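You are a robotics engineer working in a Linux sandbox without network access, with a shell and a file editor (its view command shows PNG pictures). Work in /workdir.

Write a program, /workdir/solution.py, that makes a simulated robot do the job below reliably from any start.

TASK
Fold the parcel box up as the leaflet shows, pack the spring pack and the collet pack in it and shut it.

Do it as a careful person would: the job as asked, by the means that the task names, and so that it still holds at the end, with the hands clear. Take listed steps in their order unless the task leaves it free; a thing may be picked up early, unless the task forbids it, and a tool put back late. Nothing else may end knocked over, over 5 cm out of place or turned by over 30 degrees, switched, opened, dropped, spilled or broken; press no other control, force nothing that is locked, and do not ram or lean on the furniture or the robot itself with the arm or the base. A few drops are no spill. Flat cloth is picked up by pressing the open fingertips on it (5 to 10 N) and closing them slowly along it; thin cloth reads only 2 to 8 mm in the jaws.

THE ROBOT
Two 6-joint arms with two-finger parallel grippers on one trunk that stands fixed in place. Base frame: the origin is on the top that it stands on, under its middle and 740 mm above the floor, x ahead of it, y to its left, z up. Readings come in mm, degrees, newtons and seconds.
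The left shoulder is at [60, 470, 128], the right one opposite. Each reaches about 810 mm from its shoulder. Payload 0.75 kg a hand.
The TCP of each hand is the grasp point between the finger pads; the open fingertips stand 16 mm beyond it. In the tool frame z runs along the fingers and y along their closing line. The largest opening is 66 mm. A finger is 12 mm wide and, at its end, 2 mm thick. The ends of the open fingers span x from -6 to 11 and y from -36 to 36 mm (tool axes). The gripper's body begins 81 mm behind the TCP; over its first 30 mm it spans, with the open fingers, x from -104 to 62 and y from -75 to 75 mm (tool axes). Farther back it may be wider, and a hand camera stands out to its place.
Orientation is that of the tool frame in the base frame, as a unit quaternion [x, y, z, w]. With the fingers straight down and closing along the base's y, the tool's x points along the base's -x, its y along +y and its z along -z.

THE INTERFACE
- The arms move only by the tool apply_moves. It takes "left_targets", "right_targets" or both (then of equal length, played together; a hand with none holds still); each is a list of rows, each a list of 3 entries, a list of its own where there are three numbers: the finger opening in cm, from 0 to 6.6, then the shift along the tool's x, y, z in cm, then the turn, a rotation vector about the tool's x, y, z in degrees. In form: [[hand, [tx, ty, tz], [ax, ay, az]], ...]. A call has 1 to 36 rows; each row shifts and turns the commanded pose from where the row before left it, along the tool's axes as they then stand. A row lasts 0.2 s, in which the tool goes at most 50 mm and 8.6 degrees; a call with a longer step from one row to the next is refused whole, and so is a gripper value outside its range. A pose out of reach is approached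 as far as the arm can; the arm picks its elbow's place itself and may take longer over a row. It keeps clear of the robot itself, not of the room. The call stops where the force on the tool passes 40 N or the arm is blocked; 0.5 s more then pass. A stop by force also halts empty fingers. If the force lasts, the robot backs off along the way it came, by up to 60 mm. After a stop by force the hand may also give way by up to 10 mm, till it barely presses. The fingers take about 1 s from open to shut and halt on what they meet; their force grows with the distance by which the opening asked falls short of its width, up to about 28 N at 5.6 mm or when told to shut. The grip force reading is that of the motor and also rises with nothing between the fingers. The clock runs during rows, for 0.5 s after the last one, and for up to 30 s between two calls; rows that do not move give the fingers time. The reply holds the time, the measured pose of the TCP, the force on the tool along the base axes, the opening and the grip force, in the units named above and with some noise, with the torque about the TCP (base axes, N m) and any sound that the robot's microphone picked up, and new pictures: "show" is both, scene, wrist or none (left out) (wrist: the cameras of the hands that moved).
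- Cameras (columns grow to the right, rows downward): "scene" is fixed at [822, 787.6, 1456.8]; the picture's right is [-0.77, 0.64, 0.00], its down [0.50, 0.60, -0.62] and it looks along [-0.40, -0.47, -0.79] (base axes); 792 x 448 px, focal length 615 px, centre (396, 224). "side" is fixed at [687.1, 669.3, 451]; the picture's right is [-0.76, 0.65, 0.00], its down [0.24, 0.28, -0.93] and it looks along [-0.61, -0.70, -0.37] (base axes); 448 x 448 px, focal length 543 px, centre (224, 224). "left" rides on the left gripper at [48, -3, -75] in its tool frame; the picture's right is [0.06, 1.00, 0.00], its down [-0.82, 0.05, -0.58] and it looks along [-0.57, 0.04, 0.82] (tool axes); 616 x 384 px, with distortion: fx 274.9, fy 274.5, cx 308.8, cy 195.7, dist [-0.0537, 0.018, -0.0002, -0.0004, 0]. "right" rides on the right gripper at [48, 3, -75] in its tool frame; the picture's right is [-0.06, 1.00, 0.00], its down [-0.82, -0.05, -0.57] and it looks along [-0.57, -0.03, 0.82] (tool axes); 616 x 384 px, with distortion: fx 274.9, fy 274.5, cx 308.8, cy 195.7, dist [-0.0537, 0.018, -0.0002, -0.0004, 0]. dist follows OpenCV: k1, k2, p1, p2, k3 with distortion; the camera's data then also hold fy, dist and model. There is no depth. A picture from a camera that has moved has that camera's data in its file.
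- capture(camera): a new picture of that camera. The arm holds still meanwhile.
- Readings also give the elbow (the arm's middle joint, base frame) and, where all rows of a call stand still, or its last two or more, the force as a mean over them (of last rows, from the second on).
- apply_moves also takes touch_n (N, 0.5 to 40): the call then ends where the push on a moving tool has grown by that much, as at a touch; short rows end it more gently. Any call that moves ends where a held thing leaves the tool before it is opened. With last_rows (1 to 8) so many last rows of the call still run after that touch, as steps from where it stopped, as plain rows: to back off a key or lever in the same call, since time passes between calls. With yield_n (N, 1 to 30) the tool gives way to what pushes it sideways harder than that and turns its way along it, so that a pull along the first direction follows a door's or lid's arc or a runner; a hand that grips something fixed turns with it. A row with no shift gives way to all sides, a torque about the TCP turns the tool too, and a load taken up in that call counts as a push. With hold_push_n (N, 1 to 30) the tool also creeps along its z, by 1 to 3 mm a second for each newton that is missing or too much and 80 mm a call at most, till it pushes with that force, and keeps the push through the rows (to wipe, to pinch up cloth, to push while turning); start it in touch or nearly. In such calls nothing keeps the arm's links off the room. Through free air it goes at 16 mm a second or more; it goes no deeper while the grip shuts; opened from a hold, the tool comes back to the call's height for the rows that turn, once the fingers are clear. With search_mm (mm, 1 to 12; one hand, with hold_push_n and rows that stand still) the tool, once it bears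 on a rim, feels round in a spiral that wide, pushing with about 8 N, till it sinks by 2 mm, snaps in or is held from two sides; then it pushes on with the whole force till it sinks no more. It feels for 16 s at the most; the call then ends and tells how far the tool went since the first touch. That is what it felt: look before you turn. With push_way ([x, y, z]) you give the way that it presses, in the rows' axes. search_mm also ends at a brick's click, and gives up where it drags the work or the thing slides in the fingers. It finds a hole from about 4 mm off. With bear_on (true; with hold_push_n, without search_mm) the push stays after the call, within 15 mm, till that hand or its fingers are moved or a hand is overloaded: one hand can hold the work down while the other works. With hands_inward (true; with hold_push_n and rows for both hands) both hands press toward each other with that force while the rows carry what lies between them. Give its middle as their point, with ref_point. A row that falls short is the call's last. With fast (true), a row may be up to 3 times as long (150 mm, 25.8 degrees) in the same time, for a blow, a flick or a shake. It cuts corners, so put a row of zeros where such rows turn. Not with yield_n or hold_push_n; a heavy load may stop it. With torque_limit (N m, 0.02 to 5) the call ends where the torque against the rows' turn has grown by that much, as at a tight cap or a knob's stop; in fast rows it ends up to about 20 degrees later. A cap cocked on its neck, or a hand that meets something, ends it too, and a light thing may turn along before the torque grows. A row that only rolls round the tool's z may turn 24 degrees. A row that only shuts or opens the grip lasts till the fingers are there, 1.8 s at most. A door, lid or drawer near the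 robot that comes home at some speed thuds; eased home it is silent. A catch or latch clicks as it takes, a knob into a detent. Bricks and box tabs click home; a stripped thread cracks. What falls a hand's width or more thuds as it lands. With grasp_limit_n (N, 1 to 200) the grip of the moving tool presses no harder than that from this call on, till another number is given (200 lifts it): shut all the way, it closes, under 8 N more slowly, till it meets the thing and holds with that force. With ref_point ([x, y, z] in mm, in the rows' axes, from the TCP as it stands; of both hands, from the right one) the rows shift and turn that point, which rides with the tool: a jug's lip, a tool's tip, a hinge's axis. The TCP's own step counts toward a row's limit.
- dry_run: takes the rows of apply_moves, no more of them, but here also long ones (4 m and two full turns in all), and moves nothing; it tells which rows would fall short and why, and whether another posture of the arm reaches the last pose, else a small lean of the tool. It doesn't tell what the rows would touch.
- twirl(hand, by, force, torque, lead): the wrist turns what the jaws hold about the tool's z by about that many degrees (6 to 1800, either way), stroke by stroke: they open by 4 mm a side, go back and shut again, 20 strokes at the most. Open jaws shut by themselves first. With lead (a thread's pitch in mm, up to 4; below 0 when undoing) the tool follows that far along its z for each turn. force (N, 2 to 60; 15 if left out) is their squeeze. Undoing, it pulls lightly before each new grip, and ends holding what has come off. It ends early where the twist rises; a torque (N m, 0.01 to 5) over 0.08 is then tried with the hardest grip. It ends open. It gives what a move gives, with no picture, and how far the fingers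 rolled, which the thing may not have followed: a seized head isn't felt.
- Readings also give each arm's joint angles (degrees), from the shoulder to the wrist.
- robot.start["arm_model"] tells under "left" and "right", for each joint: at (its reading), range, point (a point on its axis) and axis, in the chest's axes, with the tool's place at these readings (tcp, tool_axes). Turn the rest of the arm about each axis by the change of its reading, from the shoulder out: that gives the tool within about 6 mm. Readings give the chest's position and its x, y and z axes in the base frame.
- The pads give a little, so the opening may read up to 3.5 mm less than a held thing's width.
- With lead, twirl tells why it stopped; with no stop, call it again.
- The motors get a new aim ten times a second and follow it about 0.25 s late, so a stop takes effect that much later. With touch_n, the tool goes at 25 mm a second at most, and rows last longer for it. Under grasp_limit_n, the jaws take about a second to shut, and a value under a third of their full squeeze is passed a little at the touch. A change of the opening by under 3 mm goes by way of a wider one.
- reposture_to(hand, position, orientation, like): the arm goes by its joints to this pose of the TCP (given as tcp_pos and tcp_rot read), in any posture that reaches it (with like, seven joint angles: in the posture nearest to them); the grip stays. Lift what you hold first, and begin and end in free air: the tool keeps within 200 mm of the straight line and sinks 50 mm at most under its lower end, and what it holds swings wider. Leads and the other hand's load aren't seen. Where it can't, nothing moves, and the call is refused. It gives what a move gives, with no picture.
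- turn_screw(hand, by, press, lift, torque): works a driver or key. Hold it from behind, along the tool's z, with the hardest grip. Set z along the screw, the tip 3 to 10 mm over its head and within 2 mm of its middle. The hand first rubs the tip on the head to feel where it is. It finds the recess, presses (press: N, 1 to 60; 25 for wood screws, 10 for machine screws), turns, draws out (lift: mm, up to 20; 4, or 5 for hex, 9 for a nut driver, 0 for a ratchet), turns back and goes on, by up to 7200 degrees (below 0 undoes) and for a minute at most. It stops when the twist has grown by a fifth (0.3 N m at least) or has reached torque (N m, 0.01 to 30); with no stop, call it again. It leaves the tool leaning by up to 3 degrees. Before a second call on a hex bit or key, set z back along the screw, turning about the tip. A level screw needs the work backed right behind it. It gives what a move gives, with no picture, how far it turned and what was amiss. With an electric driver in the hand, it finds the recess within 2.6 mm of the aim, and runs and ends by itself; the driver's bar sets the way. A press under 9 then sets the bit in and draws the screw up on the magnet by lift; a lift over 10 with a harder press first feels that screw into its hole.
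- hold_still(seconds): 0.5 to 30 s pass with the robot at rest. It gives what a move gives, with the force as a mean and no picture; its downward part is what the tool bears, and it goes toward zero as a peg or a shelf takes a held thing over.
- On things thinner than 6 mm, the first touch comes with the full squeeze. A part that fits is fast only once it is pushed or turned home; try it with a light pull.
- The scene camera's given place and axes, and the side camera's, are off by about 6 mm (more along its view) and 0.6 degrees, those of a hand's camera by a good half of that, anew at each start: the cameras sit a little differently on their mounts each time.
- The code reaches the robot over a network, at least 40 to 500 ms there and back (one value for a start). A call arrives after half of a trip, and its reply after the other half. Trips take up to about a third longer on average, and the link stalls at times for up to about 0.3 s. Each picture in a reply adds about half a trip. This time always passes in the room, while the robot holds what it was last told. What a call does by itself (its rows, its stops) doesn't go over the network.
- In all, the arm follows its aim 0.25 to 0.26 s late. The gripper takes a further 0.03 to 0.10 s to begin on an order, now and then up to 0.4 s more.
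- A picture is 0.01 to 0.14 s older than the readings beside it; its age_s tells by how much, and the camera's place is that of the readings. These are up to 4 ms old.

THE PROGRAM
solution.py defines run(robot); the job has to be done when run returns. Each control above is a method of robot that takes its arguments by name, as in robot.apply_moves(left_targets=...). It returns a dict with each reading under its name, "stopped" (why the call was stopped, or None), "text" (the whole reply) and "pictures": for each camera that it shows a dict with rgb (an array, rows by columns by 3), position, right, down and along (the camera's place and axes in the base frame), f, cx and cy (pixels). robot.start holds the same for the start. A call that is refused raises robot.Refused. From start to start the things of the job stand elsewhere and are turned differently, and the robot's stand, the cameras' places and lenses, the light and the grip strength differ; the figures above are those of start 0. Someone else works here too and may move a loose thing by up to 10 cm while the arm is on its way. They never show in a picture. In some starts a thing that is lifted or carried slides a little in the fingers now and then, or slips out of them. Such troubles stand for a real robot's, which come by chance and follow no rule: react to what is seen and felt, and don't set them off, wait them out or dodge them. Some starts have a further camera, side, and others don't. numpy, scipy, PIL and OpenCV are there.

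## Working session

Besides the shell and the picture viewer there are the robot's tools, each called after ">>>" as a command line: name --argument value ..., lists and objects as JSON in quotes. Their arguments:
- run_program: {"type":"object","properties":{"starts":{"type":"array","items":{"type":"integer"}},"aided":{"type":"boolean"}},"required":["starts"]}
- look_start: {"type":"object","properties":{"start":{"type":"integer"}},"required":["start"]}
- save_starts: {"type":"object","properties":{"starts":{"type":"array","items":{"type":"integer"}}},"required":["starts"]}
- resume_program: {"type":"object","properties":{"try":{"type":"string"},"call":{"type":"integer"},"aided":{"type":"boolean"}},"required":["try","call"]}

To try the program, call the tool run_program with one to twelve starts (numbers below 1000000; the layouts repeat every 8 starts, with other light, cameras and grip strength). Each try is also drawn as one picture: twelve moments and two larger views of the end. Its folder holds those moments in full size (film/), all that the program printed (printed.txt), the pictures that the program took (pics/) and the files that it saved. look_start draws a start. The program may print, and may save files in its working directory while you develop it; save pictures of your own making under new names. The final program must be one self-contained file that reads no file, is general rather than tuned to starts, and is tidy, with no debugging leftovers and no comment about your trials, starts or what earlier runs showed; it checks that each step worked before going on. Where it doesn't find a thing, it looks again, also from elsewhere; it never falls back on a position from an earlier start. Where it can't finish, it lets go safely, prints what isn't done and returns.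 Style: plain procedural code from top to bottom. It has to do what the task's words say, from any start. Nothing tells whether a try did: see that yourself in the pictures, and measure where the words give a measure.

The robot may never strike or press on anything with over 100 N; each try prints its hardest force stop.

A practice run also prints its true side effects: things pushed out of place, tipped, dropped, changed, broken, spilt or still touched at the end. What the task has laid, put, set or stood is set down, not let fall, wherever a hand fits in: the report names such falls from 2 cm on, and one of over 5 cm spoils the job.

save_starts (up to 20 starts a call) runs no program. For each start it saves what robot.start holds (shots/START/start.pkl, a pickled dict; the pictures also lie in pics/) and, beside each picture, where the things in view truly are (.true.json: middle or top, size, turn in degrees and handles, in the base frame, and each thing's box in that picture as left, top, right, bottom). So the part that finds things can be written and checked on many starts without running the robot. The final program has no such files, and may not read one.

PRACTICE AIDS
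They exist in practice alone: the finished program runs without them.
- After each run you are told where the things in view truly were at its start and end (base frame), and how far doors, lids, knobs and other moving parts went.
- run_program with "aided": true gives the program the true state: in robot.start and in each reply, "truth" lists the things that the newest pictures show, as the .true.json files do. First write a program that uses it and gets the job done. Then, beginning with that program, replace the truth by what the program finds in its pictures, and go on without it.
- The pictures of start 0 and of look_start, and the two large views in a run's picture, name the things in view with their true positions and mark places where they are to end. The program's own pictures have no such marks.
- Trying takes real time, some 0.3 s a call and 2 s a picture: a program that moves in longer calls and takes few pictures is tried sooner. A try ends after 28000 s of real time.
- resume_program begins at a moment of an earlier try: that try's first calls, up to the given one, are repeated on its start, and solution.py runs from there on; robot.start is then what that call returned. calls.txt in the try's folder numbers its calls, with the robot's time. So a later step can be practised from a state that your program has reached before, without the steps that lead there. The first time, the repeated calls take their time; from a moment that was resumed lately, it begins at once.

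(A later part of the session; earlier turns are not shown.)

```bash
cd /workdir && cp solution.py keep/final_088.py && rm -rf keep/dev_088 && cp -r dev keep/dev_088 && sed -n 1,420p solution.py
```

```text
"""Fold a parcel box from its flat blank, pack the spring pack and the collet pack in it, and shut it.

Lengths are in mm. Steps are planned in the box's own frame (see plan_frame). The hand on the side of the
front wall is called F, the hand on the side of the lid K. S holds what is known of the arms and the box.
"""
import re

import cv2
import numpy as np
from scipy.optimize import least_squares
from scipy.spatial.transform import Rotation as Rot

HANDS = ('left', 'right')
J6 = [0, 1, 3, 4, 5, 6]  # the joints that move, out of the seven that are read
UP = np.array([0, 0, 1.0])
HULL = [(0, 0, 16), (62, 0, -81), (-110, 0, -92), (0, 75, -81), (0, -75, -81)]  # the gripper's outmost points
STIFFNESS = [140, 260, 450, 60, 180, 20]  # of the joints, in N m per radian
S = {}


class Mishap(Exception):
    """A step went wrong and has to be tried again."""


class Stuck(Exception):
    """A step keeps going wrong."""


# ---- Poses ----

def unit(v):
    v = np.asarray(v, float)
    return v / np.linalg.norm(v)


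def rotm(v):
    return cv2.Rodrigues(np.asarray(v, float))[0]


def rotv(R):
    return Rot.from_matrix(R).as_rotvec()


def mat(p, R=None):
    """The pose with this place and rotation."""
    T = np.eye(4)
    T[:3, 3] = p
    if R is not None:
        T[:3, :3] = R
    return T


def inv(T):
    return mat(-T[:3, :3].T @ T[:3, 3], T[:3, :3].T)


def at(T, p):
    """These points, carried by the pose T."""
    return np.asarray(p, float) @ T[:3, :3].T + T[:3, 3]


def turned(point, turn):
    """The motion that turns about this point by this rotation vector."""
    R = rotm(turn)
    return mat(point - R @ point, R)


def frame(z, x):
    """The rotation with this z axis and an x axis as near to x as may be."""
    z = unit(z)
    x = unit(np.asarray(x, float) - z * np.dot(x, z))
    return np.column_stack([x, np.cross(z, x), z])


def ortho(R):
    u, _, v = np.linalg.svd(R)
    return u @ v


def blend(A, B, s):
    """The pose a fraction s of the way from A to B."""
    return mat(A[:3, 3] + s * (B[:3, 3] - A[:3, 3]), A[:3, :3] @ rotm(s * rotv(A[:3, :3].T @ B[:3, :3])))


def apart(A, B):
    """How far two poses are apart, in mm and in degrees."""
    return np.linalg.norm(A[:3, 3] - B[:3, 3]), np.degrees(np.linalg.norm(rotv(A[:3, :3].T @ B[:3, :3])))


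def cross(a, b):
    return np.stack([a[..., 1] * b[..., 2] - a[..., 2] * b[..., 1], a[..., 2] * b[..., 0] - a[..., 0] * b[..., 2],
                     a[..., 0] * b[..., 1] - a[..., 1] * b[..., 0]], -1)


# ---- The arms ----

def fk(A, q):
    """The tool's pose, and each joint's place and axis, at these joint angles."""
    R, t = np.eye(3), np.zeros(3)
    pts, axs = np.zeros((6, 3)), np.zeros((6, 3))
    for i in range(6):
        pts[i], axs[i] = R @ A['pt'][i] + t, R @ A['ax'][i]
        Q = rotm(axs[i] * (q[i] - A['at'][i]))
        R, t = Q @ R, Q @ (t - pts[i]) + pts[i]
    return mat(t, R) @ A['T'], pts, axs


def jac(T, pts, axs):
    return np.vstack([cross(axs, T[:3, 3] - pts).T, axs.T])


def ik(A, T, q):
    """Joint angles near q for a pose, and by how much they miss it."""
    q = np.array(q, float)
    W = np.array([1, 1, 1, 200, 200, 200.])
    for _ in range(50):
        F, pts, axs = fk(A, q)
        e = np.r_[T[:3, 3] - F[:3, 3], rotv(T[:3, :3] @ F[:3, :3].T)] * W
        if np.abs(e).max() < 0.02:
            break
        J = jac(F, pts, axs) * W[:, None]
        d = np.linalg.solve(J.T @ J + 10 * np.eye(6), J.T @ e)
        q = np.clip(q + d * min(1, 0.4 / np.abs(d).max()), *A['lim'].T)
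    return q, np.abs(e).max()


def read_pose(r, h):
    return mat(r[h + '_tcp_pos'], Rot.from_quat(r[h + '_tcp_rot']).as_matrix())


def read_q(r, h):
    """An arm's joint angles, refined by the reading of its tool's pose."""
    return ik({**S[h], 'lim': S[h]['lim'] + [-1, 1]}, S[h]['stand'] @ read_pose(r, h), np.radians(np.array(r[h + '_joint angles'])[J6]))[0]


def true_pose(h):
    """Where a hand truly is, with the errors of its joints' readings taken out."""
    return fk(S[h], S[h]['q'] + S[h]['off'])[0]


def goal(h):
    """Where a hand was last sent."""
    return fk(S[h], S[h]['goal'])[0]


def begin(robot):
    """Set up the arms' models from the robot's first readings."""
    r = robot.start
    S.update(robot=robot, last=r, clicks=0, packed={}, folds=dict.fromkeys(PANELS, 0.0))
    for h in HANDS:
        m = r['arm_model'][h]
        o = np.array([0, 0, r['chest position'][2]], float)
        S[h] = dict(at=np.radians(np.array(m['at'])[J6]), lim=np.radians(np.array(m['range'])[J6]),
                    pt=np.array(m['point'])[J6] + o, ax=np.array([unit(m['axis'][i]) for i in J6]),
                    T=mat(np.array(m['tcp']) + o, ortho(np.array(m['tool_axes']).T)),
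                    off=np.zeros(6), stand=np.eye(4), grip=66.0, servo=np.array([0.18, 0.10, 0.2, 0.42]), way=np.zeros(6))
        S[h]['cov'] = np.diag(np.r_[np.zeros(6), 0.04, 0.03, 0.2, 0.1] ** 2)
        S[h]['q'] = read_q(r, h)
        S[h]['mount'] = inv(read_pose(r, h)) @ given_pose(r['pictures'][h])
        resync(h)


def lag_terms(A, q, way):
    """How far each joint rests from its aim: a fixed part, and a part linear in the servo figures (radians)."""
    _, pts, _ = fk(A, q)
    r = np.linalg.norm((pts - pts[1])[:, :2], axis=1) * np.sign((pts - pts[1])[:, :2] @ (pts[4] - pts[1])[:2])
    load = (7.2 * r[2] + 3.3 * r[3] + 2.8 * r[4] + 7.1 * r[5]) / 1000
    L = np.zeros((6, 4))
    L[1, :2] = load, -way[1] * (load + 4.5)
    L[2, 2:] = 1, -way[2]
    return np.radians(-way * [0.14, 0, 0, 0.16, 0.27, 0.15]), np.radians(L)


def lag(A, q, way):
    fixed, L = lag_terms(A, q, way)
    return fixed + L @ A['servo']


def resync(h):
    """Take a hand's present place as its aim, as the robot does after a stop."""
    A = S[h]
    A['way'] = np.zeros(6)
    A['goal'] = A['q'] + A['off']
    A['cmd'] = fk(A, A['q'] - lag(A, A['q'], A['way']))[0]
    doubt(h)


def doubt(h):
    """Take the robot's hidden aim for this hand to be only roughly known."""
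    A, X = S[h], np.eye(6)
    X[:3, 3:] = cross(np.eye(3), -A['cmd'][:3, 3]).T
    A['cov'][:6, :], A['cov'][:, :6] = 0, 0
    A['cov'][:6, :6] = X @ np.diag(np.array([4, 4, 7, 0.012, 0.012, 0.012]) ** 2) @ X.T


def learn(h):
    """After a free move, refine the estimate of the robot's hidden aim and of the joints' friction."""
    A = S[h]
    qc, _ = ik(A, A['cmd'], A['q'])
    F, pts, axs = fk(A, qc)
    X = np.eye(6)
    X[:3, 3:] = cross(np.eye(3), F[:3, 3]).T
    fixed, L = lag_terms(A, A['q'], A['way'])
    H = np.hstack([np.linalg.pinv(jac(F, pts, axs)) @ X, L])
    y = A['q'] - qc - fixed - L @ A['servo']
    sd = np.radians([0.1, 0.2, 0.18, 0.2, 0.2, 0.25]) + np.radians([.1, .8, .3, .1, .2, .1]) * (1 - np.abs(A['way']))
    C = H @ A['cov'] @ H.T
    sd *= np.maximum(1, np.abs(y) / np.sqrt(np.diag(C) + sd ** 2) / 1.5)
    K = A['cov'] @ H.T @ np.linalg.inv(C + np.diag(sd ** 2))
    x = K @ y
    A['cov'] = A['cov'] - K @ H @ A['cov']
    A['cmd'] = mat(x[:3], rotm(x[3:6])) @ A['cmd']
    A['servo'] = A['servo'] + x[6:]


def note(r):
    """Take in a reply of the robot's."""
    S['last'] = r
    S['clicks'] += r['text'].count('click')
    for h in HANDS:
        S[h]['q'] = read_q(r, h)


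def play(tracks, rest=1, free=(), **options):
    """Run joint tracks {hand: [(q, grip), ...]} of equal length, with the joints' lag made up for."""
    rows, steps = {h: [] for h in tracks}, []
    for i in range(len(next(iter(tracks.values())))):
        aims = {}
        for h, track in tracks.items():
            A, (q, grip) = S[h], track[i]
            A['way'] = np.clip(A['way'] + (q - A['goal']) / np.radians(0.15), -1, 1)
            A['goal'], A['grip'] = q, grip
            aims[h] = fk(A, q - A['off'] - lag(A, q, A['way']))[0]
        n = 1 + int(max(max(d / 49, a / 8.4) for d, a in (apart(S[h]['cmd'], aims[h]) for h in tracks)))
        steps += [i] * n
        for h in tracks:
            start = S[h]['cmd']
            rows[h] += [row_to(h, blend(start, aims[h], k / n)) for k in range(1, n + 1)]
    for h in tracks:
        rows[h] += [row_to(h, S[h]['cmd'])] * rest
    for i in range(0, len(steps) + rest, 36):
        extra = options if i + 36 >= len(steps) + rest else {}
        try:
            r = S['robot'].apply_moves(**{h + '_targets': rows[h][i:i + 36] for h in tracks}, **extra)
        except S['robot'].Refused as refusal:
            r = {**S['last'], 'stopped': None, 'text': f'out of reach: {refusal}'}
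        note(r)
        if r['stopped'] or 'out of reach' in r['text']:
            whole = {h: tracks.get(h) or [(S[h]['goal'], S[h]['grip'])] * (steps[-1] + 1 if steps else 1) for h in HANDS}
            for h in HANDS if r['stopped'] else tracks:
                resync(h)
            slip = re.search(r'row (\d+) \((left|right) hand\): the held thing left', r['stopped'] or '')
            done = steps[min(i + int(slip[1]), len(steps) - 1)] if slip and steps else 0
            if not slip or whole[slip[2]][done][1] == 0:
                raise Mishap(r['stopped'] or 'a pose was out of reach')
            # Card that slides along half-open fingers is reported as lost, but the move may go on.
            return play({h: track[done:] for h, track in whole.items()}, rest, **options)
    for h in free:
        learn(h)


def row_to(h, aim):
    """The row that brings a hand's commanded pose to this aim."""
    D, S[h]['cmd'] = inv(S[h]['cmd']) @ aim, aim
    return [float(S[h]['grip']) / 10, (D[:3, 3] / 10).tolist(), np.degrees(rotv(D[:3, :3])).tolist()]


def move(paths, step=25, turn=5, joints=False, **options):
    """Move through the waypoints {hand: [(pose, grip), ...]}, straight or by the joints."""
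    tracks = {h: [] for h in paths}
    now = {h: (S[h]['goal'], S[h]['grip']) for h in paths}
    for i in range(max(len(p) for p in paths.values())):
        legs, n = {}, 1
        for h, path in paths.items():
            T, grip = path[min(i, len(path) - 1)]
            start = fk(S[h], now[h][0])[0]
            T = start if T is None else T
            d, a = apart(start, T)
            q = None
            if joints:
                q = solve(h, T)
                a = max(a, np.degrees(np.abs(q - now[h][0]).max()) * 0.7)
            legs[h] = start, T, q, now[h][1] if grip is None else grip
            n = max(n, int(np.ceil(d / step)), int(np.ceil(a / turn)))
        for h, (start, T, end, grip) in legs.items():
            q = q0 = now[h][0]
            for k in range(1, n + 1):
                if joints:
                    q = q0 + (end - q0) * k / n
                else:
                    q, miss = ik(S[h], blend(start, T, k / n), q)
                    if miss > 3:
                        raise Mishap(f'the {h} hand cannot reach its place')
                tracks[h].append((q, grip))
            now[h] = q, grip
    play(tracks, **options)


def solve(h, T):
    """Joint angles for a pose, in the elbow-up posture with the wrist bent down."""
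    A = S[h]
    best = None
    wrist = at(T, [0, 0, -200])[:2] - A['pt'][1][:2]
    side = 1 if h == 'right' else -1
    for roll in (0, 1.8, -1.8):
        q, miss = ik(A, T, [side * np.arctan2(wrist[1], wrist[0]), 0.3, 1.4, 0, 1.2, roll])
        cost = miss + 5 * (q[4] < 0) + 0.1 * abs(q[3])
        if best is None or cost < best[0]:
            best = cost, q, miss
        if cost < 0.3:
            break
    if best[2] > 3:
        raise Mishap(f'the {h} hand cannot reach its place')
    return best[1]


def plan_frame(x, y, yaw):
    """The box's own frame: a away from the mast, b toward the front wall, z up; mirrored if the front is on the right."""
    front = np.array([np.sin(yaw), -np.cos(yaw), 0])
    out = np.array([front[1], -front[0], 0]) * np.sign(front[1])
    return mat([x, y, 0], np.column_stack([out, front, [0, 0, 1]]))


def tool(p, z, x, tip=(0, 0, 16)):
    """The tool pose that puts its point tip at p, with its axes z and x; all in the box's frame."""
    B = S['box']
    R = frame(B[:3, :3] @ np.asarray(z, float), B[:3, :3] @ np.asarray(x, float))
    tip = np.array(tip, float) * [1, np.linalg.det(B[:3, :3]), 1]
    return mat(at(B, p) - R @ tip, R)


def pressed(h, T, force, tip=(0, 0, 16)):
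    """The aim that makes a hand which is stopped at pose T push with this force (N, in the box's frame)."""
    q = solve(h, T)
    F, pts, axs = fk(S[h], q)
    arms = cross(axs, at(F, np.array(tip) * [1, np.linalg.det(S['box'][:3, :3]), 1]) - pts) / 1000
    return fk(S[h], q + arms @ (S['box'][:3, :3] @ np.asarray(force, float)) / STIFFNESS)[0]


# ---- The blank ----

def both(half):
    """An outline made of this half and its mirror image."""
    return half + [(-a, b) for a, b in half[::-1]]


def make_panels():
    """Each panel of the flat blank: its parent, a point on its crease, the way out from there, and its outline."""
    panels = dict(
        base=(None, (0, 0), (0, 1), both([(91.2, -96.6), (91.2, 96.6)])),
        front=('base', (0, 96.6), (0, 1), both([(92.4, 96.6), (92.4, 149.6)])),
        top=('front', (0, 149.6), (0, 1), both([(88.8, 149.6), (88.8, 156.5)])),
        inner=('top', (0, 156.5), (0, 1), both([(88.8, 156.5), (86, 208), (66, 208), (66, 210.9), (35, 210.9), (35, 208)])),
        back=('base', (0, -96.6), (0, -1), both([(91.3, -149.5), (91.3, -96.6)])),
        lid=('back', (0, -149.5), (0, -1), both([(87, -332.6), (87, -149.5)])),
        flap=('lid', (0, -332.6), (0, -1), both([(70, -376.6), (82, -332.6)])))
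    side = [(91.2, -93.1), (144.3, -93.1), (144.3, 93.1), (91.2, 93.1)]
    wing = [(87, 155), (100, 158.5), (116.4, 175.7), (131.7, 204), (131.7, 308), (87, 325)]
    ear = [(94.7, 93.1), (142.4, 93.1), (142.4, 133), (132.8, 152.5), (94.7, 152.5)]
    for s in (1, -1):
        panels['side', s] = 'base', (91.2 * s, 0), (s, 0), [(s * a, b) for a, b in side]
        panels['wing', s] = 'lid', (87 * s, 0), (s, 0), [(s * a, -b) for a, b in wing]
        for e in (1, -1):
            panels['ear', s, e] = ('side', s), (0, 93.1 * e), (0, e), [(s * a, e * b) for a, b in ear]
    return panels


PANELS = make_panels()
PACKS = dict(spring=(110, 2, 0), collet=(75, 0, 2))  # length, strongest and weakest colour channel; each is 45 wide and 18 high


def panel_pose(name, folds):
    """Where a panel of the flat blank goes, in the box's frame, with the creases at these angles (degrees)."""
    parent, point, out, _ = PANELS[name]
    if parent is None:
        return np.eye(4)
    p = np.array([*point, 1.5])
    R = rotm(np.array([out[1], -out[0], 0]) * np.radians(folds[name]))
    return panel_pose(parent, folds) @ mat(p - R @ p, R)


# ---- Seeing ----

def make_rims():
    """A map of the flat blank's panels (1 mm a pixel), and points along their rims: panel, place, way out, cut or creased."""
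    chart, rims = np.full((620, 320), 255, np.uint8), []
    for i, (name, (_, _, _, outline)) in enumerate(PANELS.items()):
        poly = np.array(outline, float)
        cv2.fillPoly(chart, [np.int32((poly + CHART) * 16)], i, shift=4)
        sense = np.sign(cv2.contourArea(np.float32(poly), True))
        for p, q in zip(poly, np.roll(poly, -1, 0)):
            length = np.linalg.norm(q - p)
            way = (q - p) / length
            creases = [n for n, (parent, point, out, _) in PANELS.items()
                       if parent and name in (n, parent) and np.abs((np.array([p, q]) - point) @ out).max() < 0.01]
            if length > 12 and name not in creases:
                rims += [[i, *(p + s * way), sense * way[1], -sense * way[0], not creases]
                         for s in np.linspace(3, length - 3, int(length / 5))]
    return chart, np.array(rims)


SURE = 0.45  # the support from which a fit of the box needs no further search
CHART = np.array([160, 390])  # the box's middle on the map
MAP, RIMS = make_rims()


def all_panels(box, folds):
    return np.array([box @ panel_pose(name, folds) for name in PANELS])


def pixel(image, uv, outside=0):
    """The image's values at these pixels."""
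    u, v = np.rint(uv[..., 0]).astype(int), np.rint(uv[..., 1]).astype(int)
    inside = (u >= 0) & (v >= 0) & (u < image.shape[1]) & (v < image.shape[0])
    return np.where(inside, image[v * inside, u * inside], outside)


def given_pose(picture):
    return mat(picture['position'], ortho(np.column_stack([picture[k] for k in ('right', 'down', 'along')])))
```

>>> run_program --starts '[124,125,126,127,128,129,130,131,132,133,134,135]' --aided false

```text
start 124: the program ran to its end; ended at 997 s after 374 calls; force stops 0; side effects: none; picture: runs/088_start124/film.png
truly, at the start (base frame, mm): parcel box middle [203.0, -36.0, 2.0], turned -164.0 degrees; spring pack middle [49.0, 296.0, 9.0], turned 148.0 degrees; parcel box inside top [203.0, -37.0, 3.0], turned -164.0 degrees; collet pack middle [267.0, 272.0, 9.0], turned 178.0 degrees; parcel box lid flap middle [302.0, -376.0, 2.0], turned to 0.0 degrees (shut 90.0, open 0.0); parcel box left lid wing middle [375.0, -241.0, 2.0], turned to 0.0 degrees (shut 90.0, open 0.0); parcel box lid middle [270.0, -267.0, 2.0], turned to -0.0 degrees (shut 90.0, open 0.0); parcel box right lid wing middle [168.0, -301.0, 2.0], turned to 0.0 degrees (shut 90.0, open 0.0); parcel box left back ear middle [350.0, -120.0, 2.0], turned to 0.0 degrees (shut 90.0, open 0.0); parcel box back wall middle [237.0, -154.0, 2.0], turned to -0.0 degrees (shut 90.0, open 0.0); parcel box left front ear middle [282.0, 115.0, 2.0], turned to -0.0 degrees (shut 90.0, open 0.0); parcel box inner wall middle [152.0, 140.0, 2.0], turned to -0.0 degrees (shut 90.0, open 0.0); parcel box right back ear middle [124.0, -186.0, 2.0], turned to 0.0 degrees (shut 90.0, open 0.0); parcel box wall top middle [160.0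, 111.0, 2.0], turned to -0.0 degrees (shut 90.0, open 0.0)
truly, at the end (base frame, mm): parcel box middle [231.0, 81.0, 2.0], turned -175.0 degrees; spring pack middle [234.0, 46.0, 12.0], turned -174.0 degrees; parcel box inside top [231.0, 79.0, 3.0], turned -175.0 degrees; collet pack middle [228.0, 114.0, 12.0], turned -173.0 degrees; parcel box wall top middle [223.0, 174.0, 55.0], turned to 84.6 degrees (shut 90.0, open 0.0); parcel box front wall middle [222.0, 177.0, 28.0], turned to 89.5 degrees (shut 90.0, open 0.0); parcel box inner wall middle [223.0, 170.0, 29.0], turned to 94.6 degrees (shut 90.0, open 0.0); parcel box left front ear middle [285.0, 180.0, 28.0], turned to 89.6 degrees (shut 90.0, open 0.0); parcel box lid flap middle [223.0, 167.0, 26.0], turned to 88.7 degrees (shut 90.0, open 0.0); parcel box back wall middle [240.0, -15.0, 28.0], turned to 90.4 degrees (shut 90.0, open 0.0); parcel box left back ear middle [302.0, -6.0, 28.0], turned to 90.0 degrees (shut 90.0, open 0.0); parcel box right front ear middle [161.0, 168.0, 28.0], turned to 89.6 degrees (shut 90.0, open 0.0); parcel box right back ear middle [177.0, -18.0, 28.0], turned to 90.0 degrees (shut 90.0, open 0.0); parcel box lid middle [232.0, 76.0, 51.0], turned to 91.6 degrees (shut 90.0, open 0.0); parcel box left lid wing middle [319.0, 87.0, 30.0], turned to 88.0 degrees (shut 90.0, open 0.0); parcel box left side middle [323.0, 89.0, 28.0], turned to 89.4 degrees (shut 90.0, open 0.0)
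truly, parts that move: parcel box lid flap turns from 90 (shut) to 0 (open) degrees: 0 at the start, -12.1 to 129.3 on the way, 88.7 at the end; parcel box left lid wing turns from 90 (shut) to 0 (open) degrees: 0 at the start, 0 to 108.4 on the way, 88 at the end; parcel box lid turns from 90 (shut) to 0 (open) degrees: -0 at the start, -1.5 to 91.6 on the way, 91.6 at the end; parcel box right lid wing turns from 90 (shut) to 0 (open) degrees: 0 at the start, 0 to 107.9 on the way, 88 at the end; parcel box left back ear turns from 90 (shut) to 0 (open) degrees: 0 at the start, -1.4 to 139.1 on the way, 90 at the end; parcel box back wall turns from 90 (shut) to 0 (open) degrees: -0 at the start, -0.8 to 90.5 on the way, 90.4 at the end; parcel box left front ear turns from 90 (shut) to 0 (open) degrees: -0 at the start, -1.3 to 140.3 on the way, 89.6 at the end; parcel box inner wall turns from 90 (shut) to 0 (open) degrees: -0 at the start, -0 to 100.2 on the way, 94.6 at the end
The box is folded, packed and shut.

start 125: the program ran to its end; ended at 1072 s after 356 calls; force stops 0; side effects: none; picture: runs/088_start125/film.png
truly, at the start (base frame, mm): parcel box middle [212.0, 14.0, 2.0], turned -169.0 degrees; spring pack middle [4.0, 331.0, 9.0], turned 149.0 degrees; parcel box inside top [212.0, 12.0, 3.0], turned -169.0 degrees; collet pack middle [189.0, 345.0, 9.0], turned -164.0 degrees; parcel box left side middle [328.0, 36.0, 2.0], turned to 0.0 degrees (shut 90.0, open 0.0); parcel box left back ear middle [351.0, -84.0, 2.0], turned to 0.0 degrees (shut 90.0, open 0.0); parcel box back wall middle [235.0, -107.0, 2.0], turned to -0.0 degrees (shut 90.0, open 0.0); parcel box left front ear middle [304.0, 157.0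, 2.0], turned to -0.0 degrees (shut 90.0, open 0.0); parcel box front wall middle [188.0, 135.0, 2.0], turned to -0.0 degrees (shut 90.0, open 0.0); parcel box wall top middle [182.0, 164.0, 2.0], turned to -0.0 degrees (shut 90.0, open 0.0); parcel box right side middle [96.0, -9.0, 2.0], turned to 0.0 degrees (shut 90.0, open 0.0); parcel box inner wall middle [177.0, 193.0, 2.0], turned to -0.0 degrees (shut 90.0, open 0.0); parcel box right back ear middle [119.0, -129.0, 2.0], turned to 0.0 degrees (shut 90.0, open 0.0); parcel box left lid wing middle [364.0, -206.0, 2.0], turned to 0.0 degrees (shut 90.0, open 0.0); parcel box lid middle [258.0, -223.0, 2.0], turned to 0.0 degrees (shut 90.0, open 0.0); parcel box right front ear middle [72.0, 111.0, 2.0], turned to -0.0 degrees (shut 90.0, open 0.0)
truly, at the end (base frame, mm): parcel box middle [235.0, 80.0, 2.0], turned -176.0 degrees; spring pack middle [240.0, 45.0, 12.0], turned -177.0 degrees; parcel box inside top [235.0, 78.0, 3.0], turned -176.0 degrees; collet pack middle [234.0, 112.0, 12.0], turned -175.0 degrees; parcel box wall top middle [229.0, 173.0, 55.0], turned to 84.5 degrees (shut 90.0, open 0.0); parcel box front wall middle [228.0, 176.0, 28.0], turned to 89.5 degrees (shut 90.0, open 0.0); parcel box inner wall middle [229.0, 169.0, 29.0], turned to 94.7 degrees (shut 90.0, open 0.0); parcel box left front ear middle [291.0, 177.0, 28.0], turned to 89.6 degrees (shut 90.0, open 0.0); parcel box lid flap middle [229.0, 166.0, 26.0], turned to 88.7 degrees (shut 90.0, open 0.0); parcel box back wall middle [242.0, -17.0, 28.0], turned to 90.4 degrees (shut 90.0, open 0.0); parcel box left back ear middle [304.0, -9.0, 28.0], turned to 90.0 degrees (shut 90.0, open 0.0); parcel box right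 front ear middle [166.0, 168.0, 28.0], turned to 89.6 degrees (shut 90.0, open 0.0); parcel box right back ear middle [180.0, -18.0, 28.0], turned to 90.0 degrees (shut 90.0, open 0.0); parcel box lid middle [236.0, 75.0, 51.0], turned to 91.6 degrees (shut 90.0, open 0.0); parcel box left lid wing middle [323.0, 84.0, 30.0], turned to 88.0 degrees (shut 90.0, open 0.0); parcel box left side middle [327.0, 86.0, 28.0], turned to 89.4 degrees (shut 90.0, open 0.0)
truly, parts that move: parcel box left side turns from 90 (shut) to 0 (open) degrees: 0 at the start, 0 to 91.5 on the way, 89.4 at the end; parcel box left back ear turns from 90 (shut) to 0 (open) degrees: 0 at the start, -1.1 to 139.3 on the way, 90 at the end; parcel box back wall turns from 90 (shut) to 0 (open) degrees: -0 at the start, -0.8 to 90.5 on the way, 90.4 at the end; parcel box left front ear turns from 90 (shut) to 0 (open) degrees: -0 at the start, -1.1 to 139.9 on the way, 89.6 at the end; parcel box front wall turns from 90 (shut) to 0 (open) degrees: -0 at the start, -0.8 to 96.9 on the way, 89.5 at the end; parcel box wall top turns from 90 (shut) to 0 (open) degrees: -0 at the start, -0.4 to 97.3 on the way, 84.5 at the end; parcel box right side turns from 90 (shut) to 0 (open) degrees: 0 at the start, 0 to 91.5 on the way, 89.4 at the end; parcel box inner wall turns from 90 (shut) to 0 (open) degrees: -0 at the start, -0 to 100.2 on the way, 94.7 at the end
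The box is folded, packed and shut.

start 126: the program ran to its end; ended at 960 s after 352 calls; force stops 0; side effects: none; picture: runs/088_start126/film.png
truly, at the start (base frame, mm): parcel box middle [201.0, 37.0, 2.0], turned -166.0 degrees; spring pack middle [-2.0, 275.0, 9.0], turned 139.0 degrees; parcel box inside top [202.0, 35.0, 3.0], turned -166.0 degrees; collet pack middle [223.0, 327.0, 9.0], turned 151.0 degrees; parcel box left side middle [316.0, 65.0, 2.0], turned to 0.0 degrees (shut 90.0, open 0.0); parcel box left back ear middle [345.0, -54.0, 2.0], turned to 0.0 degrees (shut 90.0, open 0.0); parcel box back wall middle [230.0, -83.0, 2.0], turned to -0.0 degrees (shut 90.0, open 0.0); parcel box left front ear middle [287.0, 184.0, 2.0], turned to -0.0 degrees (shut 90.0, open 0.0); parcel box front wall middle [172.0, 157.0, 2.0], turned to -0.0 degrees (shut 90.0, open 0.0); parcel box left lid wing middle [364.0, -175.0, 2.0], turned to 0.0 degrees (shut 90.0, open 0.0); parcel box right side middle [86.0, 9.0, 2.0], turned to 0.0 degrees (shut 90.0, open 0.0); parcel box lid middle [258.0, -197.0, 2.0], turned to 0.0 degrees (shut 90.0, open 0.0); parcel box right back ear middle [116.0, -110.0, 2.0], turned to 0.0 degrees (shut 90.0, open 0.0); parcel box wall top middle [165.0, 186.0, 2.0], turned to -0.0 degrees (shut 90.0, open 0.0); parcel box inner wall middle [158.0, 214.0, 2.0], turned to -0.0 degrees (shut 90.0, open 0.0); parcel box right front ear middle [57.0, 128.0, 2.0], turned to -0.0 degrees (shut 90.0, open 0.0)
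truly, at the end (base frame, mm): parcel box middle [232.0, 76.0, 2.0], turned -177.0 degrees; spring pack middle [234.0, 40.0, 12.0], turned -178.0 degrees; parcel box inside top [232.0, 74.0, 3.0], turned -177.0 degrees; collet pack middle [229.0, 108.0, 12.0], turned -179.0 degrees; parcel box wall top middle [228.0, 169.0, 55.0], turned to 84.9 degrees (shut 90.0, open 0.0); parcel box front wall middle [228.0, 172.0, 28.0], turned to 89.5 degrees (shut 90.0, open 0.0); parcel box inner wall middle [228.0, 165.0, 29.0], turned to 94.3 degrees (shut 90.0, open 0.0); parcel box back wall middle [236.0, -21.0, 28.0], turned to 90.5 degrees (shut 90.0, open 0.0); parcel box left front ear middle [290.0, 172.0, 28.0], turned to 89.6 degrees (shut 90.0, open 0.0); parcel box lid flap middle [228.0, 162.0, 27.0], turned to 89.2 degrees (shut 90.0, open 0.0); parcel box left back ear middle [299.0, -15.0, 28.0], turned to 90.0 degrees (shut 90.0, open 0.0); parcel box right front ear middle [165.0, 166.0, 28.0], turned to 89.6 degrees (shut 90.0, open 0.0); parcel box right back ear middle [174.0, -20.0, 28.0], turned to 90.0 degrees (shut 90.0, open 0.0); parcel box lid middle [232.0, 71.0, 52.0], turned to 91.1 degrees (shut 90.0, open 0.0); parcel box left lid wing middle [320.0, 78.0, 31.0], turned to 88.0 degrees (shut 90.0, open 0.0); parcel box left side middle [324.0, 80.0, 28.0], turned to 89.4 degrees (shut 90.0, open 0.0)
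truly, parts that move: parcel box left side turns from 90 (shut) to 0 (open) degrees: 0 at the start, 0 to 91.5 on the way, 89.4 at the end; parcel box left back ear turns from 90 (shut) to 0 (open) degrees: 0 at the start, -1.2 to 137.7 on the way, 90 at the end; parcel box back wall turns from 90 (shut) to 0 (open) degrees: -0 at the start, -0.5 to 90.5 on the way, 90.5 at the end; parcel box left front ear turns from 90 (shut) to 0 (open) degrees: -0 at the start, -1.2 to 139.8 on the way, 89.6 at the end; parcel box front wall turns from 90 (shut) to 0 (open) degrees: -0 at the start, -2.3 to 98.4 on the way, 89.5 at the end; parcel box left lid wing turns from 90 (shut) to 0 (open) degrees: 0 at the start, -0.1 to 108.4 on the way, 88 at the end; parcel box right side turns from 90 (shut) to 0 (open) degrees: 0 at the start, 0 to 91.5 on the way, 89.4 at the end; parcel box lid turns from 90 (shut) to 0 (open) degrees: 0 at the start, -2.8 to 91.1 on the way, 91.1 at the end
The box is folded, packed and shut.

start 127: the program ran to its end; ended at 1014 s after 348 calls; force stops 0; side effects: none; picture: runs/088_start127/film.png
truly, at the start (base frame, mm): parcel box middle [158.0, 7.0, 2.0], turned -3.0 degrees; spring pack middle [270.0, -292.0, 9.0], turned -15.0 degrees; parcel box inside top [158.0, 8.0, 3.0], turned -3.0 degrees; collet pack middle [35.0, -340.0, 9.0], turned 22.0 degrees; parcel box lid flap middle [173.0, 361.0, 2.0], turned to 0.0 degrees (shut 90.0, open 0.0); parcel box right lid wing middle [276.0, 246.0, 2.0], turned to 0.0 degrees (shut 90.0, open 0.0); parcel box inner wall middle [150.0, -176.0, 2.0], turned to -0.0 degrees (shut 90.0, open 0.0); parcel box right front ear middle [270.0, -121.0, 2.0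], turned to -0.0 degrees (shut 90.0, open 0.0); parcel box wall top middle [151.0, -146.0, 2.0], turned to -0.0 degrees (shut 90.0, open 0.0); parcel box front wall middle [152.0, -116.0, 2.0], turned to -0.0 degrees (shut 90.0, open 0.0); parcel box lid middle [168.0, 248.0, 2.0], turned to 0.0 degrees (shut 90.0, open 0.0); leaflet middle [475.0, -22.0, 133.0], turned -86.0 degrees; parcel box right back ear middle [281.0, 124.0, 2.0], turned to 0.0 degrees (shut 90.0, open 0.0); parcel box left front ear middle [34.0, -111.0, 2.0], turned to -0.0 degrees (shut 90.0, open 0.0)
truly, at the end (base frame, mm): parcel box middle [236.0, -80.0, 2.0], turned -6.0 degrees; parcel box inside top [236.0, -78.0, 3.0], turned -6.0 degrees; collet pack middle [232.0, -114.0, 12.0], turned -6.0 degrees; parcel box wall top middle [226.0, -173.0, 55.0], turned to 85.9 degrees (shut 90.0, open 0.0); parcel box front wall middle [225.0, -176.0, 28.0], turned to 89.5 degrees (shut 90.0, open 0.0); parcel box inner wall middle [226.0, -169.0, 29.0], turned to 93.3 degrees (shut 90.0, open 0.0); parcel box back wall middle [246.0, 16.0, 28.0], turned to 90.5 degrees (shut 90.0, open 0.0); parcel box lid flap middle [226.0, -166.0, 28.0], turned to 89.5 degrees (shut 90.0, open 0.0); parcel box right front ear middle [288.0, -180.0, 28.0], turned to 89.6 degrees (shut 90.0, open 0.0); parcel box right back ear middle [308.0, 6.0, 28.0], turned to 90.0 degrees (shut 90.0, open 0.0); parcel box left front ear middle [164.0, -166.0, 28.0], turned to 89.6 degrees (shut 90.0, open 0.0); parcel box left back ear middle [184.0, 19.0, 28.0], turned to 90.0 degrees (shut 90.0, open 0.0); parcel box lid middle [236.0, -76.0, 53.0], turned to 90.8 degrees (shut 90.0, open 0.0); leaflet middle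 [475.0, -22.0, 133.0], turned -86.0 degrees; parcel box right lid wing middle [323.0, -88.0, 32.0], turned to 88.0 degrees (shut 90.0, open 0.0); parcel box right side middle [327.0, -90.0, 28.0], turned to 89.3 degrees (shut 90.0, open 0.0)
truly, parts that move: parcel box lid flap turns from 90 (shut) to 0 (open) degrees: 0 at the start, -9.5 to 122.4 on the way, 89.5 at the end; parcel box right lid wing turns from 90 (shut) to 0 (open) degrees: 0 at the start, 0 to 108.1 on the way, 88 at the end; parcel box inner wall turns from 90 (shut) to 0 (open) degrees: -0 at the start, -2.6 to 103.8 on the way, 93.3 at the end; parcel box right front ear turns from 90 (shut) to 0 (open) degrees: -0 at the start, -0.7 to 139.9 on the way, 89.6 at the end; parcel box wall top turns from 90 (shut) to 0 (open) degrees: -0 at the start, -0.3 to 97.1 on the way, 85.9 at the end; parcel box front wall turns from 90 (shut) to 0 (open) degrees: -0 at the start, -1 to 92.9 on the way, 89.5 at the end; parcel box lid turns from 90 (shut) to 0 (open) degrees: 0 at the start, -1.5 to 90.8 on the way, 90.8 at the end; parcel box right back ear turns from 90 (shut) to 0 (open) degrees: 0 at the start, -0.8 to 137.6 on the way, 90 at the end
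The box is folded, packed and shut.

start 128: the program ran to its end; ended at 947 s after 336 calls; force stops 0; side effects: none; picture: runs/088_start128/film.png
truly, at the start (base frame, mm): parcel box middle [166.0, -2.0, 2.0], turned 174.0 degrees; spring pack middle [79.0, 306.0, 9.0], turned -155.0 degrees; parcel box inside top [165.0, -4.0, 3.0], turned 174.0 degrees; collet pack middle [216.0, 252.0, 9.0], turned 161.0 degrees; parcel box left lid wing middle [249.0, -256.0, 2.0], turned to 0.0 degrees (shut 90.0, open 0.0); parcel box lid flap middle [130.0, -355.0, 2.0], turned to 0.0 degrees (shut 90.0, open 0.0); parcel box inner wall middle [184.0, 180.0, 2.0], turned to -0.0 degrees (shut 90.0, open 0.0); parcel box left front ear middle [295.0, 108.0, 2.0], turned to -0.0 degrees (shut 90.0, open 0.0); parcel box wall top middle [181.0, 150.0, 2.0], turned to -0.0 degrees (shut 90.0, open 0.0); parcel box front wall middle [178.0, 121.0, 2.0], turned to -0.0 degrees (shut 90.0, open 0.0); parcel box lid middle [142.0, -242.0, 2.0], turned to 0.0 degrees (shut 90.0, open 0.0); parcel box left back ear middle [271.0, -136.0, 2.0], turned to 0.0 degrees (shut 90.0, open 0.0); parcel box right front ear middle [60.0, 132.0, 2.0], turned to -0.0 degrees (shut 90.0, open 0.0)
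truly, at the end (base frame, mm): parcel box middle [233.0, 73.0, 2.0], turned -174.0 degrees; spring pack middle [237.0, 39.0, 12.0], turned -173.0 degrees; parcel box inside top [233.0, 72.0, 3.0], turned -174.0 degrees; collet pack middle [229.0, 107.0, 12.0], turned -173.0 degrees; parcel box wall top middle [223.0, 166.0, 55.0], turned to 84.0 degrees (shut 90.0, open 0.0); parcel box front wall middle [223.0, 170.0, 28.0], turned to 89.5 degrees (shut 90.0, open 0.0); parcel box inner wall middle [223.0, 163.0, 29.0], turned to 95.1 degrees (shut 90.0, open 0.0); parcel box lid flap middle [224.0, 159.0, 28.0], turned to 89.4 degrees (shut 90.0, open 0.0); parcel box left front ear middle [285.0, 173.0, 28.0], turned to 89.6 degrees (shut 90.0, open 0.0); parcel box back wall middle [243.0, -23.0, 28.0], turned to 90.5 degrees (shut 90.0, open 0.0); parcel box left back ear middle [305.0, -13.0, 28.0], turned to 90.0 degrees (shut 90.0, open 0.0); parcel box right front ear middle [161.0, 160.0, 28.0], turned to 89.6 degrees (shut 90.0, open 0.0); parcel box right back ear middle [181.0, -26.0, 28.0], turned to 90.0 degrees (shut 90.0, open 0.0); parcel box lid middle [234.0, 69.0, 52.0], turned to 90.9 degrees (shut 90.0, open 0.0); parcel box left lid wing middle [320.0, 81.0, 31.0], turned to 88.0 degrees (shut 90.0, open 0.0); parcel box left side middle [324.0, 83.0, 28.0], turned to 89.4 degrees (shut 90.0, open 0.0)
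truly, parts that move: parcel box left lid wing turns from 90 (shut) to 0 (open) degrees: 0 at the start, -0.1 to 108.4 on the way, 88 at the end; parcel box lid flap turns from 90 (shut) to 0 (open) degrees: 0 at the start, -11.4 to 122.6 on the way, 89.4 at the end; parcel box inner wall turns from 90 (shut) to 0 (open) degrees: -0 at the start, -0 to 100.2 on the way, 95.1 at the end; parcel box left front ear turns from 90 (shut) to 0 (open) degrees: -0 at the start, -1.1 to 139.9 on the way, 89.6 at the end; parcel box wall top turns from 90 (shut) to 0 (open) degrees: -0 at the start, -0.4 to 97.4 on the way, 84 at the end; parcel box front wall turns from 90 (shut) to 0 (open) degrees: -0 at the start, -0.1 to 96.5 on the way, 89.5 at the end; parcel box lid turns from 90 (shut) to 0 (open) degrees: 0 at the start, -1.5 to 90.9 on the way, 90.9 at the end; parcel box left back ear turns from 90 (shut) to 0 (open) degrees: 0 at the start, -1.3 to 140.2 on the way, 90 at the end
The box is folded, packed and shut.

start 129: the program ran to its end; ended at 1017 s after 374 calls; force stops 0; side effects: none; picture: runs/088_start129/film.png
truly, at the start (base frame, mm): parcel box middle [255.0, -3.0, 2.0], turned -167.0 degrees; spring pack middle [13.0, 286.0, 9.0], turned 165.0 degrees; parcel box inside top [255.0, -5.0, 3.0], turned -167.0 degrees; collet pack middle [231.0, 302.0, 9.0], turned -177.0 degrees; parcel box lid flap middle [337.0, -348.0, 2.0], turned to 0.0 degrees (shut 90.0, open 0.0); parcel box lid middle [311.0, -238.0, 2.0], turned to 0.0 degrees (shut 90.0, open 0.0); parcel box left lid wing middle [417.0, -216.0, 2.0], turned to 0.0 degrees (shut 90.0, open 0.0); parcel box right lid wing middle [207.0, -266.0, 2.0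], turned to 0.0 degrees (shut 90.0, open 0.0); parcel box left front ear middle [341.0, 144.0, 2.0], turned to -0.0 degrees (shut 90.0, open 0.0); parcel box inner wall middle [212.0, 174.0, 2.0], turned to -0.0 degrees (shut 90.0, open 0.0); parcel box wall top middle [219.0, 146.0, 2.0], turned to -0.0 degrees (shut 90.0, open 0.0); parcel box back wall middle [283.0, -123.0, 2.0], turned to -0.0 degrees (shut 90.0, open 0.0); parcel box left back ear middle [398.0, -95.0, 2.0], turned to 0.0 degrees (shut 90.0, open 0.0); parcel box front wall middle [226.0, 117.0, 2.0], turned to -0.0 degrees (shut 90.0, open 0.0); parcel box right back ear middle [169.0, -150.0, 2.0], turned to 0.0 degrees (shut 90.0, open 0.0)
truly, at the end (base frame, mm): parcel box middle [234.0, 72.0, 2.0], turned -180.0 degrees; spring pack middle [233.0, 39.0, 12.0], turned 180.0 degrees; parcel box inside top [234.0, 71.0, 3.0], turned -180.0 degrees; collet pack middle [234.0, 107.0, 12.0], turned -179.0 degrees; parcel box wall top middle [233.0, 166.0, 55.0], turned to 82.7 degrees (shut 90.0, open 0.0); parcel box front wall middle [233.0, 169.0, 28.0], turned to 89.5 degrees (shut 90.0, open 0.0); parcel box inner wall middle [233.0, 162.0, 29.0], turned to 96.5 degrees (shut 90.0, open 0.0); parcel box lid flap middle [233.0, 159.0, 31.0], turned to 90.2 degrees (shut 90.0, open 0.0); parcel box back wall middle [234.0, -24.0, 28.0], turned to 90.5 degrees (shut 90.0, open 0.0); parcel box left front ear middle [296.0, 166.0, 28.0], turned to 89.6 degrees (shut 90.0, open 0.0); parcel box left back ear middle [296.0, -21.0, 28.0], turned to 90.0 degrees (shut 90.0, open 0.0); parcel box right front ear middle [171.0, 166.0, 28.0], turned to 89.6 degrees (shut 90.0, open 0.0); parcel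 box right back ear middle [171.0, -21.0, 28.0], turned to 90.0 degrees (shut 90.0, open 0.0); parcel box lid middle [234.0, 68.0, 54.0], turned to 90.1 degrees (shut 90.0, open 0.0); parcel box left lid wing middle [321.0, 72.0, 33.0], turned to 87.9 degrees (shut 90.0, open 0.0); parcel box left side middle [325.0, 73.0, 28.0], turned to 89.3 degrees (shut 90.0, open 0.0)
truly, parts that move: parcel box lid flap turns from 90 (shut) to 0 (open) degrees: 0 at the start, -10.9 to 122.2 on the way, 90.2 at the end; parcel box lid turns from 90 (shut) to 0 (open) degrees: 0 at the start, -1.9 to 90.1 on the way, 90.1 at the end; parcel box left lid wing turns from 90 (shut) to 0 (open) degrees: 0 at the start, 0 to 108.2 on the way, 87.9 at the end; parcel box right lid wing turns from 90 (shut) to 0 (open) degrees: 0 at the start, -0.3 to 107.4 on the way, 87.9 at the end; parcel box left front ear turns from 90 (shut) to 0 (open) degrees: -0 at the start, -0.9 to 138.7 on the way, 89.6 at the end; parcel box inner wall turns from 90 (shut) to 0 (open) degrees: -0 at the start, -0 to 110.4 on the way, 96.5 at the end; parcel box wall top turns from 90 (shut) to 0 (open) degrees: -0 at the start, -0.4 to 97.2 on the way, 82.7 at the end; parcel box back wall turns from 90 (shut) to 0 (open) degrees: -0 at the start, -0.8 to 90.5 on the way, 90.5 at the end
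The box is folded, packed and shut.

start 130: the program ran to its end; ended at 951 s after 331 calls; force stops 0; side effects: none; picture: runs/088_start130/film.png
truly, at the start (base frame, mm): parcel box middle [190.0, -6.0, 2.0], turned 177.0 degrees; spring pack middle [42.0, 240.0, 9.0], turned -176.0 degrees; parcel box inside top [190.0, -8.0, 3.0], turned 177.0 degrees; collet pack middle [198.0, 307.0, 9.0], turned -153.0 degrees; parcel box left lid wing middle [284.0, -257.0, 2.0], turned to 0.0 degrees (shut 90.0, open 0.0); parcel box inner wall middle [201.0, 176.0, 2.0], turned to -0.0 degrees (shut 90.0, open 0.0); parcel box lid flap middle [170.0, -360.0, 2.0], turned to 0.0 degrees (shut 90.0, open 0.0); parcel box left front ear middle [315.0, 110.0, 2.0], turned to -0.0 degrees (shut 90.0, open 0.0); parcel box wall top middle [199.0, 147.0, 2.0], turned to -0.0 degrees (shut 90.0, open 0.0); parcel box front wall middle [197.0, 117.0, 2.0], turned to -0.0 degrees (shut 90.0, open 0.0); parcel box lid middle [176.0, -247.0, 2.0], turned to 0.0 degrees (shut 90.0, open 0.0); parcel box left back ear middle [301.0, -135.0, 2.0], turned to 0.0 degrees (shut 90.0, open 0.0); parcel box right front ear middle [79.0, 123.0, 2.0], turned to -0.0 degrees (shut 90.0, open 0.0); parcel box left side middle [308.0, -13.0, 2.0], turned to 0.0 degrees (shut 90.0, open 0.0); parcel box right lid wing middle [68.0, -244.0, 2.0], turned to 0.0 degrees (shut 90.0, open 0.0)
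truly, at the end (base frame, mm): parcel box middle [231.0, 71.0, 2.0], turned -172.0 degrees; spring pack middle [236.0, 39.0, 12.0], turned -172.0 degrees; parcel box inside top [231.0, 70.0, 3.0], turned -172.0 degrees; collet pack middle [227.0, 106.0, 12.0], turned -172.0 degrees; parcel box wall top middle [218.0, 164.0, 55.0], turned to 85.0 degrees (shut 90.0, open 0.0); parcel box front wall middle [217.0, 167.0, 28.0], turned to 89.5 degrees (shut 90.0, open 0.0); parcel box inner wall middle [218.0, 160.0, 29.0], turned to 94.2 degrees (shut 90.0, open 0.0); parcel box left front ear middle [280.0, 173.0, 28.0], turned to 89.6 degrees (shut 90.0, open 0.0); parcel box lid flap middle [219.0, 157.0, 26.0], turned to 88.8 degrees (shut 90.0, open 0.0); parcel box back wall middle [244.0, -24.0, 28.0], turned to 90.5 degrees (shut 90.0, open 0.0); parcel box left back ear middle [305.0, -12.0, 28.0], turned to 90.0 degrees (shut 90.0, open 0.0); parcel box right front ear middle [156.0, 155.0, 28.0], turned to 89.6 degrees (shut 90.0, open 0.0); parcel box right back ear middle [182.0, -29.0, 28.0], turned to 90.0 degrees (shut 90.0, open 0.0); parcel box lid middle [231.0, 67.0, 51.0], turned to 91.5 degrees (shut 90.0, open 0.0); parcel box left lid wing middle [318.0, 82.0, 30.0], turned to 88.0 degrees (shut 90.0, open 0.0); parcel box left side middle [322.0, 84.0, 28.0], turned to 89.4 degrees (shut 90.0, open 0.0)
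truly, parts that move: parcel box left lid wing turns from 90 (shut) to 0 (open) degrees: 0 at the start, 0 to 108.6 on the way, 88 at the end; parcel box inner wall turns from 90 (shut) to 0 (open) degrees: -0 at the start, -0 to 99.8 on the way, 94.2 at the end; parcel box lid flap turns from 90 (shut) to 0 (open) degrees: 0 at the start, -12.2 to 130.7 on the way, 88.8 at the end; parcel box left front ear turns from 90 (shut) to 0 (open) degrees: -0 at the start, -1.1 to 139 on the way, 89.6 at the end; parcel box wall top turns from 90 (shut) to 0 (open) degrees: -0 at the start, -0.4 to 97.1 on the way, 85 at the end; parcel box front wall turns from 90 (shut) to 0 (open) degrees: -0 at the start, -0.4 to 95.4 on the way, 89.5 at the end; parcel box lid turns from 90 (shut) to 0 (open) degrees: 0 at the start, -1.9 to 91.5 on the way, 91.5 at the end; parcel box left back ear turns from 90 (shut) to 0 (open) degrees: 0 at the start, -1.1 to 139.1 on the way, 90 at the end
The box is folded, packed and shut.

start 131: the program ran to its end; ended at 1152 s after 398 calls; force stops 0; side effects: none; picture: runs/088_start131/film.png
truly, at the start (base frame, mm): parcel box middle [211.0, -2.0, 2.0], turned 173.0 degrees; spring pack middle [67.0, 313.0, 9.0], turned -155.0 degrees; parcel box inside top [210.0, -4.0, 3.0], turned 173.0 degrees; collet pack middle [200.0, 322.0, 9.0], turned -144.0 degrees; parcel box left lid wing middle [287.0, -258.0, 2.0], turned to 0.0 degrees (shut 90.0, open 0.0); parcel box lid flap middle [166.0, -354.0, 2.0], turned to 0.0 degrees (shut 90.0, open 0.0); parcel box inner wall middle [234.0, 179.0, 2.0], turned to -0.0 degrees (shut 90.0, open 0.0); parcel box wall top middle [230.0, 150.0, 2.0], turned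 to -0.0 degrees (shut 90.0, open 0.0); parcel box lid middle [180.0, -241.0, 2.0], turned to 0.0 degrees (shut 90.0, open 0.0); parcel box front wall middle [226.0, 120.0, 2.0], turned to -0.0 degrees (shut 90.0, open 0.0); parcel box left front ear middle [343.0, 105.0, 2.0], turned to -0.0 degrees (shut 90.0, open 0.0); parcel box left back ear middle [312.0, -138.0, 2.0], turned to 0.0 degrees (shut 90.0, open 0.0); parcel box right front ear middle [109.0, 134.0, 2.0], turned to -0.0 degrees (shut 90.0, open 0.0); parcel box back wall middle [195.0, -124.0, 2.0], turned to -0.0 degrees (shut 90.0, open 0.0); parcel box right lid wing middle [73.0, -231.0, 2.0], turned to 0.0 degrees (shut 90.0, open 0.0)
truly, at the end (base frame, mm): parcel box middle [235.0, 66.0, 2.0], turned 179.0 degrees; spring pack middle [110.0, 389.0, 9.0], turned -156.0 degrees; parcel box inside top [235.0, 64.0, 3.0], turned 179.0 degrees; collet pack middle [200.0, 322.0, 9.0], turned -144.0 degrees; parcel box lid flap middle [229.0, -249.0, 119.0], turned to 60.4 degrees (shut 90.0, open 0.0); parcel box lid middle [231.0, -163.0, 60.0], turned to 0.3 degrees (shut 90.0, open 0.0); parcel box left lid wing middle [330.0, -161.0, 77.0], turned to 54.9 degrees (shut 90.0, open 0.0); parcel box right lid wing middle [132.0, -157.0, 77.0], turned to 55.0 degrees (shut 90.0, open 0.0); parcel box wall top middle [237.0, 159.0, 55.0], turned to 84.2 degrees (shut 90.0, open 0.0); parcel box front wall middle [237.0, 162.0, 28.0], turned to 89.5 degrees (shut 90.0, open 0.0); parcel box inner wall middle [237.0, 155.0, 29.0], turned to 95.0 degrees (shut 90.0, open 0.0); parcel box left front ear middle [300.0, 158.0, 29.0], turned to 89.8 degrees (shut 90.0, open 0.0); parcel box left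 back ear middle [297.0, -33.0, 29.0], turned to 81.3 degrees (shut 90.0, open 0.0); parcel box back wall middle [233.0, -55.0, 12.0], turned to 23.7 degrees (shut 90.0, open 0.0); parcel box right front ear middle [175.0, 160.0, 29.0], turned to 89.8 degrees (shut 90.0, open 0.0); parcel box right back ear middle [170.0, -31.0, 29.0], turned to 81.3 degrees (shut 90.0, open 0.0)
truly, parts that move: parcel box left lid wing turns from 90 (shut) to 0 (open) degrees: 0 at the start, 0 to 108.5 on the way, 54.9 at the end; parcel box lid flap turns from 90 (shut) to 0 (open) degrees: 0 at the start, -12.4 to 119.8 on the way, 60.4 at the end; parcel box inner wall turns from 90 (shut) to 0 (open) degrees: -0 at the start, -0 to 98.9 on the way, 95 at the end; parcel box wall top turns from 90 (shut) to 0 (open) degrees: -0 at the start, -0.4 to 96.9 on the way, 84.2 at the end; parcel box lid turns from 90 (shut) to 0 (open) degrees: 0 at the start, -1.5 to 15.4 on the way, 0.3 at the end; parcel box front wall turns from 90 (shut) to 0 (open) degrees: -0 at the start, -0.3 to 97.1 on the way, 89.5 at the end; parcel box left front ear turns from 90 (shut) to 0 (open) degrees: -0 at the start, -1.2 to 139.4 on the way, 89.8 at the end; parcel box left back ear turns from 90 (shut) to 0 (open) degrees: 0 at the start, -1.3 to 139.4 on the way, 81.3 at the end
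Trouble with packing the spring pack: a pose was out of reach.
Trouble with packing the spring pack: a pose was out of reach.
Trouble with packing the spring pack: a pose was out of reach.
Trouble with packing the spring pack: a pose was out of reach.
Trouble with packing the spring pack: a pose was out of reach.
Giving up, as packing the spring pack keeps going wrong. Not done: packing the spring pack, packing the collet pack, tucking the wings in, shutting the lid.

start 132: the program ran to its end; ended at 939 s after 347 calls; force stops 0; side effects: none; picture: runs/088_start132/film.png
truly, at the start (base frame, mm): parcel box middle [203.0, -36.0, 2.0], turned -164.0 degrees; spring pack middle [49.0, 296.0, 9.0], turned 148.0 degrees; parcel box inside top [203.0, -37.0, 3.0], turned -164.0 degrees; collet pack middle [267.0, 272.0, 9.0], turned 178.0 degrees; parcel box lid flap middle [302.0, -376.0, 2.0], turned to 0.0 degrees (shut 90.0, open 0.0); parcel box left lid wing middle [375.0, -241.0, 2.0], turned to 0.0 degrees (shut 90.0, open 0.0); parcel box lid middle [270.0, -267.0, 2.0], turned to -0.0 degrees (shut 90.0, open 0.0); parcel box right lid wing middle [168.0, -301.0, 2.0], turned to 0.0 degrees (shut 90.0, open 0.0); parcel box left back ear middle [350.0, -120.0, 2.0], turned to 0.0 degrees (shut 90.0, open 0.0); parcel box back wall middle [237.0, -154.0, 2.0], turned to -0.0 degrees (shut 90.0, open 0.0); parcel box inner wall middle [152.0, 140.0, 2.0], turned to -0.0 degrees (shut 90.0, open 0.0); parcel box left front ear middle [282.0, 115.0, 2.0], turned to -0.0 degrees (shut 90.0, open 0.0); parcel box right back ear middle [124.0, -186.0, 2.0], turned to 0.0 degrees (shut 90.0, open 0.0)
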